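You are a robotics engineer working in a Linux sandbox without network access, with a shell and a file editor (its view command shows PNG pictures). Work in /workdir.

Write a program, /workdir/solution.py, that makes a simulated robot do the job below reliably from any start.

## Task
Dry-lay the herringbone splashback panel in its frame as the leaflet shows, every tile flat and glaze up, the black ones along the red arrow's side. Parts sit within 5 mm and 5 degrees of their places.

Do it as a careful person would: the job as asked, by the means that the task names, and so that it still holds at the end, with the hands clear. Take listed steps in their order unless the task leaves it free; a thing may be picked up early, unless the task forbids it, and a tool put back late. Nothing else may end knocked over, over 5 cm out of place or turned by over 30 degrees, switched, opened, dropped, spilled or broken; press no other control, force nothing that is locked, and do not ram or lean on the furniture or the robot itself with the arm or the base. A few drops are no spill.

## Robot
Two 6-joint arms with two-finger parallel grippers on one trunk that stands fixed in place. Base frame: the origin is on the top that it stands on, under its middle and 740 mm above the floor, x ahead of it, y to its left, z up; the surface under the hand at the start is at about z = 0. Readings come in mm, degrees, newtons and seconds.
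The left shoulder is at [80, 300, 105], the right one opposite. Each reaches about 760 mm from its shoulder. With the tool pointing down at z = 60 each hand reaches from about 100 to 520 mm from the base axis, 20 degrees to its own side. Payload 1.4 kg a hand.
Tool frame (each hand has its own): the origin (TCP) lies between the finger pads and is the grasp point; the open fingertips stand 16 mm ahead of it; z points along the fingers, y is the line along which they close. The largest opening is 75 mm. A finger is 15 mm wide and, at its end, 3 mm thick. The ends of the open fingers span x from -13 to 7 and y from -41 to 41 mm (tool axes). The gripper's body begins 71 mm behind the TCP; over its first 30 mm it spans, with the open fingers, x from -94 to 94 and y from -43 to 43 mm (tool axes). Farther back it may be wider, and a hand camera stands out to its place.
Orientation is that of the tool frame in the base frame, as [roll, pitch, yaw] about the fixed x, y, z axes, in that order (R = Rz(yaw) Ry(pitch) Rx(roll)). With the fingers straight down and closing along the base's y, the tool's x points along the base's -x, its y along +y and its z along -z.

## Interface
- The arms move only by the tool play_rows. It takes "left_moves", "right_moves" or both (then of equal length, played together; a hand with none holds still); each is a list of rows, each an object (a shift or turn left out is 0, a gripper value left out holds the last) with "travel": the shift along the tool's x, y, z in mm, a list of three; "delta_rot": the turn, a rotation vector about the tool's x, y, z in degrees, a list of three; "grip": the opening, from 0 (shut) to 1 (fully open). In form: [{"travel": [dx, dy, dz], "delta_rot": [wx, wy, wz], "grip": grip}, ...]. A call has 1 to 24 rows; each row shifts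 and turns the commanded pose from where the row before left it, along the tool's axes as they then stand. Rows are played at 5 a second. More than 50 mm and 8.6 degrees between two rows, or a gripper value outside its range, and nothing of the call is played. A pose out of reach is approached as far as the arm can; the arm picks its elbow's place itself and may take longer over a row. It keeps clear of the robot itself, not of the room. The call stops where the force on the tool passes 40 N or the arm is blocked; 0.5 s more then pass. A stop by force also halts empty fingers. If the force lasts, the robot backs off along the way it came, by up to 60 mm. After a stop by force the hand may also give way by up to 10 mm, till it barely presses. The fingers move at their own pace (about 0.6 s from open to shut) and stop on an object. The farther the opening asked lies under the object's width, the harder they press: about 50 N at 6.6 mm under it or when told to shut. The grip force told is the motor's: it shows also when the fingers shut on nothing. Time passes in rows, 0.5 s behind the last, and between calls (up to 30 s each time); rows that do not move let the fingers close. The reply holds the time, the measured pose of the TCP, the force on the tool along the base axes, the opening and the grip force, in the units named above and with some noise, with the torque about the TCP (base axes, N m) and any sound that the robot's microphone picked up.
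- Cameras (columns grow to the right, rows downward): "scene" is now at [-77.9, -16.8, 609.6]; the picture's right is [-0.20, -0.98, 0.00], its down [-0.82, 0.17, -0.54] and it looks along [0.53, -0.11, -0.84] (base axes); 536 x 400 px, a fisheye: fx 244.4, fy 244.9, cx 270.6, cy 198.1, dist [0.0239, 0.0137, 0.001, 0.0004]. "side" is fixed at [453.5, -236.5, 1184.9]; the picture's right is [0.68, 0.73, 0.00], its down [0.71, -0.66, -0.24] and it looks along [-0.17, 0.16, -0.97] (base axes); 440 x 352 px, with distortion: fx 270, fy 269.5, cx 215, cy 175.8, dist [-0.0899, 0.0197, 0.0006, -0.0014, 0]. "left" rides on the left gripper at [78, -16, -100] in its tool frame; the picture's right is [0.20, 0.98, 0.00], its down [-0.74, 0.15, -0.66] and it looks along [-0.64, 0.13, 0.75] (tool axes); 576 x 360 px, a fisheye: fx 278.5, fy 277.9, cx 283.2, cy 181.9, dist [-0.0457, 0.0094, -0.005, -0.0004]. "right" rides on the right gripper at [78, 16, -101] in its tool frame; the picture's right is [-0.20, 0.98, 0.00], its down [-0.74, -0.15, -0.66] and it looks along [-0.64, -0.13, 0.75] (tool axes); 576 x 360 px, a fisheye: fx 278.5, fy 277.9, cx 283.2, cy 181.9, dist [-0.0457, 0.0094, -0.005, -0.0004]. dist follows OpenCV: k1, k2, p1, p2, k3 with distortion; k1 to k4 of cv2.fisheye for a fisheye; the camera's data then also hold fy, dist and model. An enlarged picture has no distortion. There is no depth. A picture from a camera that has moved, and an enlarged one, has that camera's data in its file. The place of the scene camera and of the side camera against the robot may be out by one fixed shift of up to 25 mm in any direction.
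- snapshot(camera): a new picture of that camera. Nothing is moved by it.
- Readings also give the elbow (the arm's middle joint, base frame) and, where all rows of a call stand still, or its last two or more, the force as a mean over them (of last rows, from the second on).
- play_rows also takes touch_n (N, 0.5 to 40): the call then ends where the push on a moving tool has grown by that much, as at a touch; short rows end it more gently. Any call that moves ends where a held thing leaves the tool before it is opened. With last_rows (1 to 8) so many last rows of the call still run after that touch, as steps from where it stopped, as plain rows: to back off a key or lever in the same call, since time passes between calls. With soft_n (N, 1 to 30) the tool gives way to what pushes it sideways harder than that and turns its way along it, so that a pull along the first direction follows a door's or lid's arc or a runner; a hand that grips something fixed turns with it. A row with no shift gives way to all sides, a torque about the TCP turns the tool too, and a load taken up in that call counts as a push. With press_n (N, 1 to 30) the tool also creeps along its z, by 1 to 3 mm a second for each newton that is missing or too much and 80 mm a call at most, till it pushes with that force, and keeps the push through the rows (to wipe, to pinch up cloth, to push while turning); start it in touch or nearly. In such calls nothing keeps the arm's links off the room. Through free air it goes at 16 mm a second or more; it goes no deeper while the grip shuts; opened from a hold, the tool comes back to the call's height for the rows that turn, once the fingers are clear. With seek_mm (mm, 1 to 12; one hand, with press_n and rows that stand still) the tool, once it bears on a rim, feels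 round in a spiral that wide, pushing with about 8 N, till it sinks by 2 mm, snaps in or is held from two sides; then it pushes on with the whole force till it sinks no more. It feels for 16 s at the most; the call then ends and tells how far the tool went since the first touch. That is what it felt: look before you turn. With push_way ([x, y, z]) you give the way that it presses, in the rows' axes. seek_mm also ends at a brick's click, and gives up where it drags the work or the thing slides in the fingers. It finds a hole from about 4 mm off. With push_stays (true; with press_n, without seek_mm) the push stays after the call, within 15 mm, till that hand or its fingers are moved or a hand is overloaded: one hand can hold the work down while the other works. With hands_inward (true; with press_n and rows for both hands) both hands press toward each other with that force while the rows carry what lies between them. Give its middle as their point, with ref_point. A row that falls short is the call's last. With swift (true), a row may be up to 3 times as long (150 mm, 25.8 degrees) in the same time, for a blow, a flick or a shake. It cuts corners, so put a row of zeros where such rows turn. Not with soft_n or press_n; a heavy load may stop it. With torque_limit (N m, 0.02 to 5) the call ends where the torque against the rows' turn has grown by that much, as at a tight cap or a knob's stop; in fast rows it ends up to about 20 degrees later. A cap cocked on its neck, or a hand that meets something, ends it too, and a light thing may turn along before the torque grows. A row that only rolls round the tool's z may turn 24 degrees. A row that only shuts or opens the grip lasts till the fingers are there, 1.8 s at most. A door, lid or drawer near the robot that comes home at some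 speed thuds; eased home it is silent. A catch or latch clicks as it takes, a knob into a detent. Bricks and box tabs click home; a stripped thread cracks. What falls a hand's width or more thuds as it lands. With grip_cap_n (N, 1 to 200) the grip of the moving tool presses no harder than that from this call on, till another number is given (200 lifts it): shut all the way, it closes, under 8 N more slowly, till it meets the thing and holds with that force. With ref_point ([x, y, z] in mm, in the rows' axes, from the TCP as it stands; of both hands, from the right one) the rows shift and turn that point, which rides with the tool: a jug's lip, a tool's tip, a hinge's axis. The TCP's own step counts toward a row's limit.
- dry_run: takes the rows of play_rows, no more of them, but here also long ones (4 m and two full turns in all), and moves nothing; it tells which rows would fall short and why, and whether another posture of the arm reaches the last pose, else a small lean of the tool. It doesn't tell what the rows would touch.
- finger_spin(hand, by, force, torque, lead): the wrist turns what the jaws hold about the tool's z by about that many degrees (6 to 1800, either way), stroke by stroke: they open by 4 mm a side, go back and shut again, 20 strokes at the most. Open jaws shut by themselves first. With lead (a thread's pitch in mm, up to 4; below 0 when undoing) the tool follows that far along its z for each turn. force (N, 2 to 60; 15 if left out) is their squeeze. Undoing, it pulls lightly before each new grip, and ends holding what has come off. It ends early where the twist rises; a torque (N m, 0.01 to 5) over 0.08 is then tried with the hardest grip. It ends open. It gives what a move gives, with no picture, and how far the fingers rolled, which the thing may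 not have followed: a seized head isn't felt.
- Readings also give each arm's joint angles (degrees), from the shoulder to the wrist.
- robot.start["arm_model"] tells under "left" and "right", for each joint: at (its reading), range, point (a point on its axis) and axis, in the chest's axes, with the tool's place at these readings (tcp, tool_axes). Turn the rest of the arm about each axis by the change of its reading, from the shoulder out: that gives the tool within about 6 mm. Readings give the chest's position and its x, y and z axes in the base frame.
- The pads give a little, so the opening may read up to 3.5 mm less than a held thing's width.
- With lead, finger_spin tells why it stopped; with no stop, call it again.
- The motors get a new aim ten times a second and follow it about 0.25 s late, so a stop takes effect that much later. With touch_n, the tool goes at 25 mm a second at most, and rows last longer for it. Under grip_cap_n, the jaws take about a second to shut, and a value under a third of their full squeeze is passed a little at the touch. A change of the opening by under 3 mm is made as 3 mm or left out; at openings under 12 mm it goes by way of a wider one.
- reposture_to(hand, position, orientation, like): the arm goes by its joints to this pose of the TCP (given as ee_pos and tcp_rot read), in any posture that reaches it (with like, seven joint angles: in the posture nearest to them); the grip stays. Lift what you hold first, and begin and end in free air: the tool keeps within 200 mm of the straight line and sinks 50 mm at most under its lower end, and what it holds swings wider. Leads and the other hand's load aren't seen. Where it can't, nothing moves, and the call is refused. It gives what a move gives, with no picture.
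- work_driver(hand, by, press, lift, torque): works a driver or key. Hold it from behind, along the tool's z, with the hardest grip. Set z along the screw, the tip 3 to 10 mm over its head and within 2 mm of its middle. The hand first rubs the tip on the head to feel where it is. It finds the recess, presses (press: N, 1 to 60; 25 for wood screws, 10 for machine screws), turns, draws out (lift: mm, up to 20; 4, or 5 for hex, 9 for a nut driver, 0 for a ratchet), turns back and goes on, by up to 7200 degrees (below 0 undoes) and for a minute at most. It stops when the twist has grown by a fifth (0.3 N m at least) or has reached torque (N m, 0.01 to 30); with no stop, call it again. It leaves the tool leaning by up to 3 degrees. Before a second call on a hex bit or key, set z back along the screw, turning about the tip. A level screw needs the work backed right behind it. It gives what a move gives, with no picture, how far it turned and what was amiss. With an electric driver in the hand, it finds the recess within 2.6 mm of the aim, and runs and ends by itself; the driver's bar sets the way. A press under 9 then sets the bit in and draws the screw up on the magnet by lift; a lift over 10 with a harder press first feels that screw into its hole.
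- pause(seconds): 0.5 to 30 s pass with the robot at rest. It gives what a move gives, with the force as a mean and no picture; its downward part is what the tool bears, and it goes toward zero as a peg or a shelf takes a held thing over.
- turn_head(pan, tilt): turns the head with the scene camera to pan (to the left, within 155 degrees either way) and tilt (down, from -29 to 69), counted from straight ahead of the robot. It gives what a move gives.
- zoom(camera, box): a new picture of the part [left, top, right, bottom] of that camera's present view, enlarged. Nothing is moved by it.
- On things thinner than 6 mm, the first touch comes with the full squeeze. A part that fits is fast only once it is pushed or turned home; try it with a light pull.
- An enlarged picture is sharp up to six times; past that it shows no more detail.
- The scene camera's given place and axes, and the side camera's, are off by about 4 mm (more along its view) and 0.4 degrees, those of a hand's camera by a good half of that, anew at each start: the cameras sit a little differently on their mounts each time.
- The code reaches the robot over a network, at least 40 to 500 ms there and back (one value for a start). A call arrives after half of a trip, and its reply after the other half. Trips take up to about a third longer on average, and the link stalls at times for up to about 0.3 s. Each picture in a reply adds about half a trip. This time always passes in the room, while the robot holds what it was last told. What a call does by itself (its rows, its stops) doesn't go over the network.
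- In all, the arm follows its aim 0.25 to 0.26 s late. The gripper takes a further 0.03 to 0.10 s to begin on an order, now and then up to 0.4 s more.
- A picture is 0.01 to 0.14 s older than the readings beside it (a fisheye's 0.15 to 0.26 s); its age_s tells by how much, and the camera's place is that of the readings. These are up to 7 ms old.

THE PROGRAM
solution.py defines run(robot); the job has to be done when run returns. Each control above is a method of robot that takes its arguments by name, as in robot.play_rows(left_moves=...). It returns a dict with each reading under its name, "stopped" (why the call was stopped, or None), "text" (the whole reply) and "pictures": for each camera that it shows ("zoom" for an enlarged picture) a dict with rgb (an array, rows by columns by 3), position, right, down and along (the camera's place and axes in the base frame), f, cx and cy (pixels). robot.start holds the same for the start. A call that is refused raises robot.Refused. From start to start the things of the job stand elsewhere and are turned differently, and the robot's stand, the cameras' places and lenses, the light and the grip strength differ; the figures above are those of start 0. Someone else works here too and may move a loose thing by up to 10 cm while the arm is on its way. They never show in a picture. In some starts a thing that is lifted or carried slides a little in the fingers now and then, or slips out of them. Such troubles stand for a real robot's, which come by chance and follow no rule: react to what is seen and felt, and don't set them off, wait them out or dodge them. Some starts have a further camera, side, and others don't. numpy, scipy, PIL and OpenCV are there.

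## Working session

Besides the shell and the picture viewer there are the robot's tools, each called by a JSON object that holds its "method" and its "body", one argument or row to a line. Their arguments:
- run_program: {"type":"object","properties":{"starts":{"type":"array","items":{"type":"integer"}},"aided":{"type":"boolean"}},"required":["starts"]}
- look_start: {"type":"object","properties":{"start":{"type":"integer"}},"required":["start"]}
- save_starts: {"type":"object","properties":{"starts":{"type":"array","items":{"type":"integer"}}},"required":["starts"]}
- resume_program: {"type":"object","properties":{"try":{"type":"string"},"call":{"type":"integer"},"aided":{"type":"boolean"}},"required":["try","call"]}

Start 0 reads:
time: 0.0
left_ee_pos: [395.0, 297.3, 112.6]
left_tcp_rot: [-179.9, -1.9, 180.0]
left_force: [-0.4, 0.1, -0.6]
left_wrist_torque: [-0.02, 0.01, 0.0]
left_width: 74.9
left_grasp_force: 0.1
left_joint angles: [0.4, 25.8, 0.0, 76.1, 80.0, 89.9, 0.3]
left_elbow: [195.1, 299.0, 342.8]
right_ee_pos: [398.8, -296.3, 118.8]
right_tcp_rot: [179.5, -1.5, -180.0]
right_force: [0.7, 0.3, -0.4]
right_wrist_torque: [0.02, -0.02, -0.03]
right_width: 74.9
right_grasp_force: 0.1
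right_joint angles: [0.4, 26.4, 0.0, 73.6, 81.5, 89.5, 0.3]
right_elbow: [198.0, -299.2, 340.9]
chest position: [0.3, 0.0, 105.1]
chest axes: [[1.0, 0.0, 0.0], [0.0, 1.0, 0.0], [0.0, 0.0, 1.0]]
head pan, tilt: [-11.6, 57.4]
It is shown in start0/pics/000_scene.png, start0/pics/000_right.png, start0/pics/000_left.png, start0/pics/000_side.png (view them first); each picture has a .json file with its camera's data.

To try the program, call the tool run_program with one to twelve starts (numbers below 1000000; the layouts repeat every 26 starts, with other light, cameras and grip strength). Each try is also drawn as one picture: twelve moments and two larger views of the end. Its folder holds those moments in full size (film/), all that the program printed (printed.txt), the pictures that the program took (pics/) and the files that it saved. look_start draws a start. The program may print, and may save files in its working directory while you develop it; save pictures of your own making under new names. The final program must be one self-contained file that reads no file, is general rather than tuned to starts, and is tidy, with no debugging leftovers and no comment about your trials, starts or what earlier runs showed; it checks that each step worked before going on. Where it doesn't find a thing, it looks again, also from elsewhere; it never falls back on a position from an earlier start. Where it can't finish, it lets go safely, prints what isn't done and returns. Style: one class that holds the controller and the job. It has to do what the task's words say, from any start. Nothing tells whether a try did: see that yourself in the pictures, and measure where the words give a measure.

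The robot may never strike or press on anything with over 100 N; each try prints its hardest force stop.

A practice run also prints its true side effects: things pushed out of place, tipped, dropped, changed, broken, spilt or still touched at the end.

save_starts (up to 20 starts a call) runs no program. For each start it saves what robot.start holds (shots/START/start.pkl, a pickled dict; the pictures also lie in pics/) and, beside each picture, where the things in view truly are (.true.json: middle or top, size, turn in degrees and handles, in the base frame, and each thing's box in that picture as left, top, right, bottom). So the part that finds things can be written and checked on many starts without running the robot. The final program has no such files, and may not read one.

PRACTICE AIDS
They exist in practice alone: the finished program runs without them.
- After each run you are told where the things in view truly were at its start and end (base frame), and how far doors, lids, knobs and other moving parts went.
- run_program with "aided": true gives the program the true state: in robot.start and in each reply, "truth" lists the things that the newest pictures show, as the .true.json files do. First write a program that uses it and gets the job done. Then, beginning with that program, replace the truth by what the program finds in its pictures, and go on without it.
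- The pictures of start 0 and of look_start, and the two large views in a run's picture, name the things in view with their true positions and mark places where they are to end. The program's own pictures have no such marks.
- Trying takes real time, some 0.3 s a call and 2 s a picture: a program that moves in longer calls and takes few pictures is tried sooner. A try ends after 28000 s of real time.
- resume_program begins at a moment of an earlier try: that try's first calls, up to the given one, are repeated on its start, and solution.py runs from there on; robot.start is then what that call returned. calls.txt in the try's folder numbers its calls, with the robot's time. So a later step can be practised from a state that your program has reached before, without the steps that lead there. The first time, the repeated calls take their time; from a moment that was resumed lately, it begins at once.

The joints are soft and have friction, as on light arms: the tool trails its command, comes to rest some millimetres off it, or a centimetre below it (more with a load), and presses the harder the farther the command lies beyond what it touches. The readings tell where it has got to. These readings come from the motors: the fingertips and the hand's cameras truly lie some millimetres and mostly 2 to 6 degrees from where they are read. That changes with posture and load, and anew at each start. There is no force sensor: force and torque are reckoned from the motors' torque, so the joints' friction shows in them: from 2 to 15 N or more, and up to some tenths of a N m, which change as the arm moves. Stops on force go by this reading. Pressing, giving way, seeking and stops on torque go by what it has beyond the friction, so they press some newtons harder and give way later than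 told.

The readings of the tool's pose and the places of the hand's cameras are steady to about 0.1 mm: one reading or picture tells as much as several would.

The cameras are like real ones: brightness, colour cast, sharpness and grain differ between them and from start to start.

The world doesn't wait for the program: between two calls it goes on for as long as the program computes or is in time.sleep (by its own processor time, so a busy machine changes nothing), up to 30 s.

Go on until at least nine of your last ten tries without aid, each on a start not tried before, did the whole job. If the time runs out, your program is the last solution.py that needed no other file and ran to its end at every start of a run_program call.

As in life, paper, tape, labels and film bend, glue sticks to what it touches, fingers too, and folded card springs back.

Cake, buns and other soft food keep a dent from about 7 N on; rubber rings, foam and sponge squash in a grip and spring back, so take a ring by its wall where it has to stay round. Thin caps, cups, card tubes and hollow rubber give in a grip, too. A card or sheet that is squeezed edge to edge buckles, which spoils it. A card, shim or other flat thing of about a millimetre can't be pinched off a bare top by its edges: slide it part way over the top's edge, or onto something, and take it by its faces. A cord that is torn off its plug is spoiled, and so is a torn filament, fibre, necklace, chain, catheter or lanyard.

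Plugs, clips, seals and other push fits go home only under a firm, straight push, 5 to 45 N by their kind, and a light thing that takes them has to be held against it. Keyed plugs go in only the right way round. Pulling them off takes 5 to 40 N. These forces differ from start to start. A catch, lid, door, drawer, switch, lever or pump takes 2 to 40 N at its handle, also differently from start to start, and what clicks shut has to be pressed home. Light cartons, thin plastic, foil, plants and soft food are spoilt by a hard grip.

```bash
cd /workdir; ls -laR . | head -50; cat start0/pics/*.json; nproc; free -g; python3 -c "import cv2, scipy, numpy; print(cv2.__version__, scipy.__version__, numpy.__version__)"
```

```text
.:
total 16
drwxr-xr-x  4 agent agent 4096 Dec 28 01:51 .
drwxr-xr-x 22 root  root  4096 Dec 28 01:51 ..
drwxr-xr-x  2 agent agent 4096 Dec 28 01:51 pics
drwxr-xr-x  3 agent agent 4096 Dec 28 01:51 start0

./pics:
total 8
drwxr-xr-x 2 agent agent 4096 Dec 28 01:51 .
drwxr-xr-x 4 agent agent 4096 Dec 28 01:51 ..

./start0:
total 12
drwxr-xr-x 3 agent agent 4096 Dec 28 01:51 .
drwxr-xr-x 4 agent agent 4096 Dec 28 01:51 ..
drwxr-xr-x 2 agent agent 4096 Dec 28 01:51 pics

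./start0/pics:
total 1032
drwxr-xr-x 2 agent agent   4096 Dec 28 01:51 .
drwxr-xr-x 3 agent agent   4096 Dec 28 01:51 ..
-rw-r--r-- 1 agent agent    269 Jan  1  1970 000_left.json
-rw-r--r-- 1 agent agent 262983 Jan  1  1970 000_left.png
-rw-r--r-- 1 agent agent    272 Jan  1  1970 000_right.json
-rw-r--r-- 1 agent agent 250649 Jan  1  1970 000_right.png
-rw-r--r-- 1 agent agent    269 Jan  1  1970 000_scene.json
-rw-r--r-- 1 agent agent 286473 Jan  1  1970 000_scene.png
-rw-r--r-- 1 agent agent    275 Jan  1  1970 000_side.json
-rw-r--r-- 1 agent agent 224853 Jan  1  1970 000_side.png
{"position": [320.5, 280.5, 215.7], "right": [-0.2009, 0.9796, 0.0033], "down": [0.76, 0.1538, 0.6315], "along": [0.618, 0.1293, -0.7754], "f": 278.5, "cx": 283.2, "cy": 181.9, "fy": 277.9, "dist": [-0.0457, 0.0094, -0.005, -0.0004], "model": "fisheye", "age_s": 0.214}{"position": [323.4, -281.5, 222.0], "right": [0.2038, 0.979, 0.002], "down": [0.7559, -0.1586, 0.6351], "along": [0.6222, -0.1279, -0.7724], "f": 278.5, "cx": 283.2, "cy": 181.9, "fy": 277.9, "dist": [-0.0457, 0.0094, -0.005, -0.0004], "model": "fisheye", "age_s": 0.173}{"position": [-77.9, -16.8, 609.6], "right": [-0.2013, -0.9795, 0.0], "down": [-0.8248, 0.1695, -0.5394], "along": [0.5284, -0.1086, -0.842], "f": 244.4, "cx": 270.6, "cy": 198.1, "fy": 244.9, "dist": [0.0239, 0.0137, 0.001, 0.0004], "model": "fisheye", "age_s": 0.157}{"position": [453.5, -236.5, 1184.9], "right": [0.6787, 0.7344, 0.0], "down": [0.7135, -0.6595, -0.2366], "along": [-0.1738, 0.1606, -0.9716], "f": 270.0, "cx": 215.0, "cy": 175.8, "fy": 269.5, "dist": [-0.0899, 0.0197, 0.0006, -0.0014, 0], "model": "radial", "age_s": 0.051}2
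               total        used        free      shared  buff/cache   available
Mem:               3           0           3           0           0           3
Swap:              0           0           0
4.12.0 1.16.1 2.3.5
```

View /workdir/start0/pics/000_scene.png

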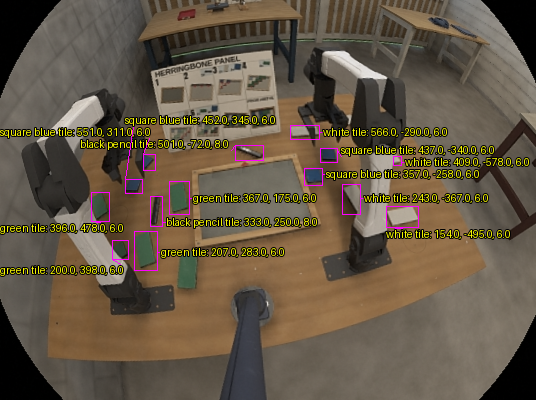

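View /workdir/start0/pics/000_right.png

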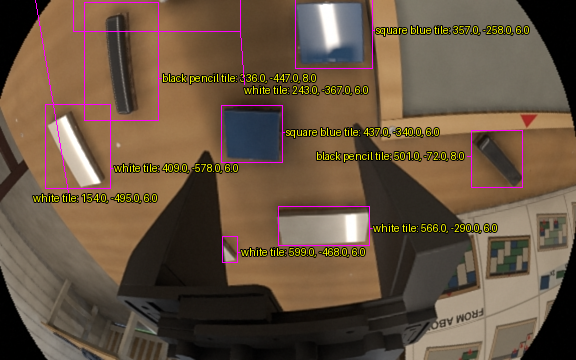

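View /workdir/start0/pics/000_left.png

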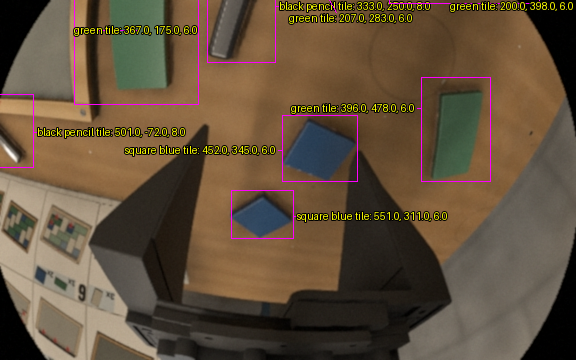

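View /workdir/start0/pics/000_side.png

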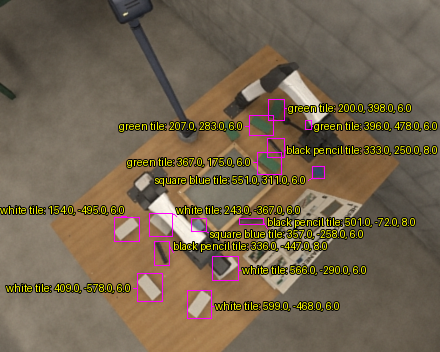

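{"method": "save_starts", "body": {
  "starts": [0,1,2,3,4,5,6,7,8,9,10,11,12]
}}

```text
shots/0: start.pkl, pics/000_scene.true.json, pics/000_right.true.json, pics/000_left.true.json, pics/000_side.true.json
shots/1: start.pkl, pics/000_scene.true.json, pics/000_right.true.json, pics/000_left.true.json, pics/000_side.true.json
shots/2: start.pkl, pics/000_scene.true.json, pics/000_right.true.json, pics/000_left.true.json, pics/000_side.true.json
shots/3: start.pkl, pics/000_scene.true.json, pics/000_right.true.json, pics/000_left.true.json, pics/000_side.true.json
shots/4: start.pkl, pics/000_scene.true.json, pics/000_right.true.json, pics/000_left.true.json, pics/000_side.true.json
shots/5: start.pkl, pics/000_scene.true.json, pics/000_right.true.json, pics/000_left.true.json, pics/000_side.true.json
shots/6: start.pkl, pics/000_scene.true.json, pics/000_right.true.json, pics/000_left.true.json, pics/000_side.true.json
shots/7: start.pkl, pics/000_scene.true.json, pics/000_right.true.json, pics/000_left.true.json, pics/000_side.true.json
shots/8: start.pkl, pics/000_scene.true.json, pics/000_right.true.json, pics/000_left.true.json, pics/000_side.true.json
shots/9: start.pkl, pics/000_scene.true.json, pics/000_right.true.json, pics/000_left.true.json, pics/000_side.true.json
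shots/10: start.pkl, pics/000_scene.true.json, pics/000_right.true.json, pics/000_left.true.json, pics/000_side.true.json
shots/11: start.pkl, pics/000_scene.true.json, pics/000_right.true.json, pics/000_left.true.json, pics/000_side.true.json
shots/12: start.pkl, pics/000_scene.true.json, pics/000_right.true.json, pics/000_left.true.json, pics/000_side.true.json
```

```bash
cd /workdir; ls -R shots/0; cat shots/0/pics/000_scene.true.json; echo; python3 -c "
import pickle
s=pickle.load(open('shots/0/start.pkl','rb'))
for k,v in s.items():
    if k=='pictures':
        for c,p in v.items(): print(c,{a:(b if a!='rgb' else b.shape) for a,b in p.items()})
    else: print(k,':',v)
"
```

```text
shots/0:
pics
start.pkl

shots/0/pics:
000_left.json
000_left.png
000_left.true.json
000_right.json
000_right.png
000_right.true.json
000_scene.json
000_scene.png
000_scene.true.json
000_side.json
000_side.png
000_side.true.json
{"time_s": 0.0, "things": [{"name": "black pencil tile", "centre": [501.0, -72.0, 8.0], "size": [103.0, 21.0, 16.0], "yaw": -129.0, "tilt": 0, "foot_top_z": [0.0, 16.0], "box": [235, 145, 263, 160]}, {"name": "black pencil tile", "centre": [336.0, -447.0, 8.0], "size": [103.0, 21.0, 16.0], "yaw": -16.0, "tilt": 0, "foot_top_z": [0.0, 16.0]}, {"name": "black pencil tile", "centre": [333.0, 250.0, 8.0], "size": [103.0, 21.0, 16.0], "yaw": 175.0, "tilt": 0, "foot_top_z": [0.0, 16.0], "box": [150, 196, 162, 226]}, {"name": "square blue tile", "centre": [437.0, -340.0, 6.0], "size": [51.0, 51.0, 12.0], "yaw": 77.0, "tilt": 0, "foot_top_z": [0.0, 12.0], "box": [320, 148, 337, 162]}, {"name": "white tile", "centre": [566.0, -290.0, 6.0], "size": [103.0, 51.0, 12.0], "yaw": 85.0, "tilt": 0, "foot_top_z": [0.0, 12.0], "box": [290, 125, 319, 139]}, {"name": "white tile",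 "centre": [599.0, -468.0, 6.0], "size": [103.0, 51.0, 12.0], "yaw": -79.0, "tilt": 0, "foot_top_z": [0.0, 12.0]}, {"name": "square blue tile", "centre": [357.0, -258.0, 6.0], "size": [51.0, 51.0, 12.0], "yaw": -6.0, "tilt": 0, "foot_top_z": [0.0, 12.0], "box": [304, 168, 322, 185]}, {"name": "green tile", "centre": [396.0, 478.0, 6.0], "size": [103.0, 51.0, 12.0], "yaw": -153.0, "tilt": 0, "foot_top_z": [0.0, 12.0], "box": [91, 192, 109, 221]}, {"name": "green tile", "centre": [367.0, 175.0, 6.0], "size": [103.0, 51.0, 12.0], "yaw": 7.0, "tilt": 0, "foot_top_z": [0.0, 12.0], "box": [169, 181, 189, 214]}, {"name": "green tile", "centre": [200.0, 398.0, 6.0], "size": [103.0, 51.0, 12.0], "yaw": -66.0, "tilt": 0, "foot_top_z": [0.0, 12.0], "box": [112, 240, 128, 259]}, {"name": "green tile", "centre": [207.0, 283.0, 6.0], "size": [103.0, 51.0, 12.0], "yaw": 12.0, "tilt": 0, "foot_top_z": [0.0, 12.0], "box": [134, 231, 157, 270]}, {"name": "white tile", "centre": [409.0, -578.0, 6.0], "size": [103.0, 51.0, 12.0], "yaw": -180.0, "tilt": 0, "foot_top_z": [0.0, 12.0], "box": [393, 156, 401, 165]}, {"name": "white tile", "centre": [243.0, -367.0, 6.0], "size": [103.0, 51.0, 12.0], "yaw": 8.0, "tilt": 0, "foot_top_z": [0.0, 12.0], "box": [342, 184, 360, 214]}, {"name": "white tile", "centre": [154.0, -495.0, 6.0], "size": [103.0, 51.0, 12.0], "yaw": 88.0, "tilt": 0, "foot_top_z": [0.0, 12.0], "box": [386, 206, 418, 227]}, {"name": "square blue tile", "centre": [551.0, 311.0, 6.0], "size": [51.0, 51.0, 12.0], "yaw": 142.0, "tilt": 0, "foot_top_z": [0.0, 12.0], "box": [143, 154, 155, 170]}, {"name": "square blue tile", "centre": [452.0, 345.0, 6.0], "size": [51.0, 51.0, 12.0], "yaw": 168.0, "tilt": 0, "foot_top_z": [0.0, 12.0], "box": [125, 179, 142, 193]}]}
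stopped : None
text : time: 0.0
left_ee_pos: [395.0, 297.3, 112.6]
left_tcp_rot: [-179.9, -1.9, 180.0]
left_force: [-0.4, 0.1, -0.6]
left_wrist_torque: [-0.02, 0.01, 0.0]
left_width: 74.9
left_grasp_force: 0.1
left_joint angles: [0.4, 25.8, 0.0, 76.1, 80.0, 89.9, 0.3]
left_elbow: [195.1, 299.0, 342.8]
right_ee_pos: [398.8, -296.3, 118.8]
right_tcp_rot: [179.5, -1.5, -180.0]
right_force: [0.7, 0.3, -0.4]
right_wrist_torque: [0.02, -0.02, -0.03]
right_width: 74.9
right_grasp_force: 0.1
right_joint angles: [0.4, 26.4, 0.0, 73.6, 81.5, 89.5, 0.3]
right_elbow: [198.0, -299.2, 340.9]
chest position: [0.3, 0.0, 105.1]
chest axes: [[1.0, 0.0, 0.0], [0.0, 1.0, 0.0], [0.0, 0.0, 1.0]]
head pan, tilt: [-11.6, 57.4]
time : 0.0
left_ee_pos : [395.0, 297.3, 112.6]
left_tcp_rot : [-179.9, -1.9, 180.0]
left_force : [-0.4, 0.1, -0.6]
left_wrist_torque : [-0.02, 0.01, 0.0]
left_width : 74.9
left_grasp_force : 0.1
left_joint angles : [0.4, 25.8, 0.0, 76.1, 80.0, 89.9, 0.3]
left_elbow : [195.1, 299.0, 342.8]
right_ee_pos : [398.8, -296.3, 118.8]
right_tcp_rot : [179.5, -1.5, -180.0]
right_force : [0.7, 0.3, -0.4]
right_wrist_torque : [0.02, -0.02, -0.03]
right_width : 74.9
right_grasp_force : 0.1
right_joint angles : [0.4, 26.4, 0.0, 73.6, 81.5, 89.5, 0.3]
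right_elbow : [198.0, -299.2, 340.9]
chest position : [0.3, 0.0, 105.1]
chest axes : [[1.0, 0.0, 0.0], [0.0, 1.0, 0.0], [0.0, 0.0, 1.0]]
head pan, tilt : [-11.6, 57.4]
scene {'position': array([-77.9, -16.8, 609.6]), 'right': array([-0.2013, -0.9795,  0.    ]), 'down': array([-0.8248,  0.1695, -0.5394]), 'along': array([ 0.5284, -0.1086, -0.842 ]), 'f': 244.4, 'cx': 270.6, 'cy': 198.1, 'fy': 244.9, 'dist': array([0.0239, 0.0137, 0.001 , 0.0004]), 'model': 'fisheye', 'age_s': 0.157, 'rgb': (400, 536, 3)}
right {'position': array([ 323.4, -281.5,  222. ]), 'right': array([0.2038, 0.979 , 0.002 ]), 'down': array([ 0.7559, -0.1586,  0.6351]), 'along': array([ 0.6222, -0.1279, -0.7724]), 'f': 278.5, 'cx': 283.2, 'cy': 181.9, 'fy': 277.9, 'dist': array([-0.0457,  0.0094, -0.005 , -0.0004]), 'model': 'fisheye', 'age_s': 0.173, 'rgb': (360, 576, 3)}
left {'position': array([320.5, 280.5, 215.7]), 'right': array([-0.2009,  0.9796,  0.0033]), 'down': array([0.76  , 0.1538, 0.6315]), 'along': array([ 0.618 ,  0.1293, -0.7754]), 'f': 278.5, 'cx': 283.2, 'cy': 181.9, 'fy': 277.9, 'dist': array([-0.0457,  0.0094, -0.005 , -0.0004]), 'model': 'fisheye', 'age_s': 0.214, 'rgb': (360, 576, 3)}
side {'position': array([ 453.5, -236.5, 1184.9]), 'right': array([0.6787, 0.7344, 0.    ]), 'down': array([ 0.7135, -0.6595, -0.2366]), 'along': array([-0.1738,  0.1606, -0.9716]), 'f': 270.0, 'cx': 215.0, 'cy': 175.8, 'fy': 269.5, 'dist': array([-0.0899,  0.0197,  0.0006, -0.0014,  0.    ]), 'model': 'radial', 'age_s': 0.051, 'rgb': (352, 440, 3)}
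arm_model : {'left': {'at': [0.36, 25.75, 0.0, 76.07, 80.02, 89.88, 0.33], 'range': [[-148.0, 173.0], [-88.0, 118.0], [0.0, 0.0], [2.0, 175.0], [-88.0, 88.0], [2.0, 178.0], [-118.0, 118.0]], 'point': [[60.0, 300.0, -40.9], [80.0, 299.8, 0.0], [80.0, 299.8, 0.0], [194.7, 299.1, 237.8], [446.8, 297.6, 246.3], [483.9, 297.3, 171.1], [443.3, 297.5, 137.1]], 'axis': [[0.0, 0.0, -1.0], [0.0063, 1.0, 0.0], [0.0, 0.0, 0.0], [0.0063, 1.0, 0.0], [0.0063, 1.0, 0.0], [0.9995, -0.0063, -0.0323], [0.0323, 0.0018, 0.9995]], 'slides': [False, False, False, False, False, False, False], 'tcp': [395.1, 297.3, 7.6], 'tool_axes': [[-0.9995, 0.0005, 0.0323], [0.0004, 1.0, -0.0018], [-0.0323, -0.0018, -0.9995]]}, 'right': {'at': [0.36, 26.43, 0.0, 73.62, 81.49, 89.46, 0.34], 'range': [[-148.0, 173.0], [-88.0, 118.0], [0.0, 0.0], [2.0, 175.0], [-88.0, 88.0], [2.0, 178.0], [-118.0, 118.0]], 'point': [[60.0, -300.0, -40.9], [80.0, -299.9, 0.0], [80.0, -299.9, 0.0], [197.5, -299.1, 236.4], [449.2, -297.6, 252.8], [486.7, -297.3, 177.8], [446.3, -297.3, 143.5]], 'axis': [[0.0, 0.0, 1.0], [-0.0062, 1.0, 0.0], [0.0, 0.0, 0.0], [-0.0062, 1.0, 0.0], [-0.0062, 1.0, 0.0], [-0.9996, -0.0062, 0.0268], [-0.0268, 0.0092, -0.9996]], 'slides': [False, False, False, False, False, False, False], 'tcp': [398.8, -296.1, 13.8], 'tool_axes': [[-0.9996, -0.0002, 0.0268], [0.0, 1.0, 0.0092], [-0.0268, 0.0092, -0.9996]]}}
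```

{"method": "save_starts", "body": {
  "starts": [13,14,15,16,17,18,19,20,21,22,23,24,25]
}}

```text
shots/13: start.pkl, pics/000_scene.true.json, pics/000_right.true.json, pics/000_left.true.json, pics/000_side.true.json
shots/14: start.pkl, pics/000_scene.true.json, pics/000_right.true.json, pics/000_left.true.json, pics/000_side.true.json
shots/15: start.pkl, pics/000_scene.true.json, pics/000_right.true.json, pics/000_left.true.json, pics/000_side.true.json
shots/16: start.pkl, pics/000_scene.true.json, pics/000_right.true.json, pics/000_left.true.json, pics/000_side.true.json
shots/17: start.pkl, pics/000_scene.true.json, pics/000_right.true.json, pics/000_left.true.json, pics/000_side.true.json
shots/18: start.pkl, pics/000_scene.true.json, pics/000_right.true.json, pics/000_left.true.json, pics/000_side.true.json
shots/19: start.pkl, pics/000_scene.true.json, pics/000_right.true.json, pics/000_left.true.json, pics/000_side.true.json
shots/20: start.pkl, pics/000_scene.true.json, pics/000_right.true.json, pics/000_left.true.json, pics/000_side.true.json
shots/21: start.pkl, pics/000_scene.true.json, pics/000_right.true.json, pics/000_left.true.json, pics/000_side.true.json
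shots/22: start.pkl, pics/000_scene.true.json, pics/000_right.true.json, pics/000_left.true.json, pics/000_side.true.json
shots/23: start.pkl, pics/000_scene.true.json, pics/000_right.true.json, pics/000_left.true.json, pics/000_side.true.json
shots/24: start.pkl, pics/000_scene.true.json, pics/000_right.true.json, pics/000_left.true.json, pics/000_side.true.json
shots/25: start.pkl, pics/000_scene.true.json, pics/000_right.true.json, pics/000_left.true.json, pics/000_side.true.json
```

{"method": "look_start", "body": {
  "start": 1
}}

```text
time: 0.0
left_ee_pos: [395.9, 296.8, 115.5]
left_tcp_rot: [-179.8, -1.7, 180.0]
left_force: [-0.6, 0.4, 0.3]
left_wrist_torque: [-0.02, 0.03, -0.02]
left_width: 75.0
left_grasp_force: 0.0
left_joint angles: [0.4, 25.8, 0.0, 75.3, 80.6, 89.8, 0.4]
left_elbow: [195.0, 299.1, 343.1]
right_ee_pos: [395.8, -297.3, 122.5]
right_tcp_rot: [179.8, -1.9, 180.0]
right_force: [0.5, 0.1, -0.6]
right_wrist_torque: [-0.01, 0.0, 0.03]
right_width: 75.0
right_grasp_force: 0.1
right_joint angles: [0.3, 26.2, 0.0, 73.1, 82.6, 89.8, 0.4]
right_elbow: [197.0, -299.0, 341.9]
chest position: [-0.1, 0.1, 105.0]
chest axes: [[1.0, 0.0, 0.0], [0.0, 1.0, 0.0], [0.0, 0.0, 1.0]]
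head pan, tilt: [13.7, 60.7]
pictures: runs/003_start1/pics/000_scene.png, runs/003_start1/pics/000_right.png, runs/003_start1/pics/000_left.png, runs/003_start1/pics/000_side.png
```

```bash
cd /workdir; cat > montage.py <<'E'
import pickle,cv2,numpy as np,sys
ims=[]
for s in range(26):
    d=pickle.load(open(f'shots/{s}/start.pkl','rb'))
    im=d['scene']['rgb'] if 'scene' in d else d['pictures']['scene']['rgb']
    im=cv2.cvtColor(im,cv2.COLOR_RGB2BGR).copy()
    cv2.putText(im,str(s),(5,25),0,0.8,(0,255,255),2)
    ims.append(im)
    print(s,[k for k in d if k in('scene','side','left','right','pictures')],im.shape,d['head pan, tilt'],d['chest position'], d['scene']['position'], d['scene']['f'], d['left']['f'], d['left']['model'], d['left']['rgb'].shape)
for k in range(0,26,9):
    g=ims[k:k+9]
    H=max(i.shape[0] for i in g);W=max(i.shape[1] for i in g)
    g=[cv2.copyMakeBorder(i,0,H-i.shape[0],0,W-i.shape[1],0) for i in g]
    while len(g)<9:g.append(g[0]*0)
    cv2.imwrite(f'pics/m{k}.png',np.vstack([np.hstack(g[i:i+3]) for i in (0,3,6)]))
E
python3 montage.py
```

```text
Traceback (most recent call last):
  File "/workdir/montage.py", line 9, in <module>
    print(s,[k for k in d if k in('scene','side','left','right','pictures')],im.shape,d['head pan, tilt'],d['chest position'], d['scene']['position'], d['scene']['f'], d['left']['f'], d['left']['model'], d['left']['rgb'].shape)
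                                                                                                                               ~^^^^^^^^^
KeyError: 'scene'
```

View /workdir/pics/m0.png

```text
The path /workdir/pics/m0.png does not exist. Please provide a valid path.
```

```bash
cd /workdir; sed -i "s/    print(s,.*/    P=d['pictures'];print(s,list(P),im.shape,d['head pan, tilt'],d['chest position'], P['scene']['position'], P['scene']['f'], P['left']['f'], P['left']['model'], P['left']['rgb'].shape)/" montage.py; python3 montage.py
```

```text
0 ['scene', 'right', 'left', 'side'] (400, 536, 3) [-11.6, 57.4] [0.3, 0.0, 105.1] [-77.9 -16.8 609.6] 244.4 278.5 fisheye (360, 576, 3)
1 ['scene', 'right', 'left', 'side'] (400, 536, 3) [13.7, 60.7] [-0.1, 0.1, 105.0] [-83.5  18.7 605. ] 244.4 278.5 fisheye (360, 576, 3)
2 ['scene', 'right', 'left', 'side'] (400, 536, 3) [-1.2, 60.8] [-0.1, 0.1, 105.1] [-81.5  -1.6 604.7] 244.4 278.5 fisheye (360, 576, 3)
3 ['scene', 'right', 'left', 'side'] (400, 536, 3) [-34.9, 43.8] [0.2, -0.2, 105.0] [-77.  -57.9 631.6] 244.4 278.5 fisheye (360, 576, 3)
4 ['scene', 'right', 'left', 'side'] (400, 536, 3) [-17.5, 48.2] [-0.0, -0.0, 104.9] [-68.3 -28.8 624.1] 244.4 278.5 fisheye (360, 576, 3)
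5 ['scene', 'right', 'left', 'side'] (400, 536, 3) [21.3, 67.6] [0.1, -0.0, 105.2] [-97.2  24.4 596. ] 244.4 278.5 fisheye (360, 576, 3)
6 ['scene', 'right', 'left', 'side'] (400, 536, 3) [-11.2, 40.3] [-0.2, -0.1, 105.1] [-57.1 -20.3 638. ] 244.4 278.5 fisheye (360, 576, 3)
7 ['scene', 'right', 'left', 'side'] (400, 536, 3) [22.1, 41.1] [-0.0, 0.1, 105.1] [-63.6  39.1 636.4] 244.4 278.5 fisheye (360, 576, 3)
8 ['scene', 'right', 'left', 'side'] (400, 536, 3) [-15.8, 44.6] [0.0, -0.0, 104.9] [-63.4 -27.2 630.2] 244.4 278.5 fisheye (360, 576, 3)
9 ['scene', 'right', 'left', 'side'] (400, 536, 3) [35.6, 53.4] [0.0, -0.1, 105.1] [-87.3  52.1 615.6] 244.4 278.5 fisheye (360, 576, 3)
10 ['scene', 'right', 'left', 'side'] (400, 536, 3) [-22.2, 68.8] [-0.0, 0.1, 105.1] [-99.4 -24.7 594.7] 244.4 278.5 fisheye (360, 576, 3)
11 ['scene', 'right', 'left', 'side'] (400, 536, 3) [8.7, 58.9] [0.2, -0.1, 104.9] [-79.5  12.4 607.4] 244.4 278.5 fisheye (360, 576, 3)
12 ['scene', 'right', 'left', 'side'] (400, 536, 3) [-21.8, 68.8] [0.1, 0.0, 105.0] [-99.2 -24.3 594.7] 244.4 278.5 fisheye (360, 576, 3)
13 ['scene', 'right', 'left', 'side'] (400, 536, 3) [-11.4, 68.8] [0.1, 0.0, 105.0] [-95.8 -12.9 594.7] 244.4 278.5 fisheye (360, 576, 3)
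14 ['scene', 'right', 'left', 'side'] (400, 536, 3) [9.6, 43.2] [-0.2, -0.3, 105.1] [-59.6  17.  632.7] 244.4 278.5 fisheye (360, 576, 3)
15 ['scene', 'right', 'left', 'side'] (400, 536, 3) [-30.4, 39.2] [0.0, 0.1, 104.9] [-68.7 -53.6 639.9] 244.4 278.5 fisheye (360, 576, 3)
16 ['scene', 'right', 'left', 'side'] (400, 536, 3) [23.3, 48.7] [0.1, -0.1, 105.2] [-72.3  37.7 623.2] 244.4 278.5 fisheye (360, 576, 3)
17 ['scene', 'right', 'left', 'side'] (400, 536, 3) [12.1, 37.2] [0.0, -0.2, 105.0] [-54.7  22.6 643.6] 244.4 278.5 fisheye (360, 576, 3)
18 ['scene', 'right', 'left', 'side'] (400, 536, 3) [-4.3, 62.1] [-0.0, 0.1, 105.1] [-83.7  -5.7 602.9] 244.4 278.5 fisheye (360, 576, 3)
19 ['scene', 'right', 'left', 'side'] (400, 536, 3) [8.3, 57.7] [-0.0, -0.0, 105.0] [-77.6  12.  609.2] 244.4 278.5 fisheye (360, 576, 3)
20 ['scene', 'right', 'left', 'side'] (400, 536, 3) [-4.2, 62.7] [0.1, 0.0, 104.9] [-84.6  -5.5 602.3] 244.4 278.5 fisheye (360, 576, 3)
21 ['scene', 'right', 'left', 'side'] (400, 536, 3) [-26.3, 68.5] [0.1, 0.0, 105.0] [-100.9  -29.2  595.1] 244.4 278.5 fisheye (360, 576, 3)
22 ['scene', 'right', 'left', 'side'] (400, 536, 3) [33.2, 58.5] [0.0, 0.1, 105.0] [-91.3  44.9 608. ] 244.4 278.5 fisheye (360, 576, 3)
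23 ['scene', 'right', 'left', 'side'] (400, 536, 3) [32.4, 46.8] [-0.0, 0.0, 105.0] [-77.4  52.4 626.4] 244.4 278.5 fisheye (360, 576, 3)
24 ['scene', 'right', 'left', 'side'] (400, 536, 3) [32.4, 58.5] [0.1, -0.1, 105.0] [-90.8  44.  607.9] 244.4 278.5 fisheye (360, 576, 3)
25 ['scene', 'right', 'left', 'side'] (400, 536, 3) [-2.1, 53.5] [-0.1, 0.0, 105.2] [-70.8  -3.3 615.4] 244.4 278.5 fisheye (360, 576, 3)
```

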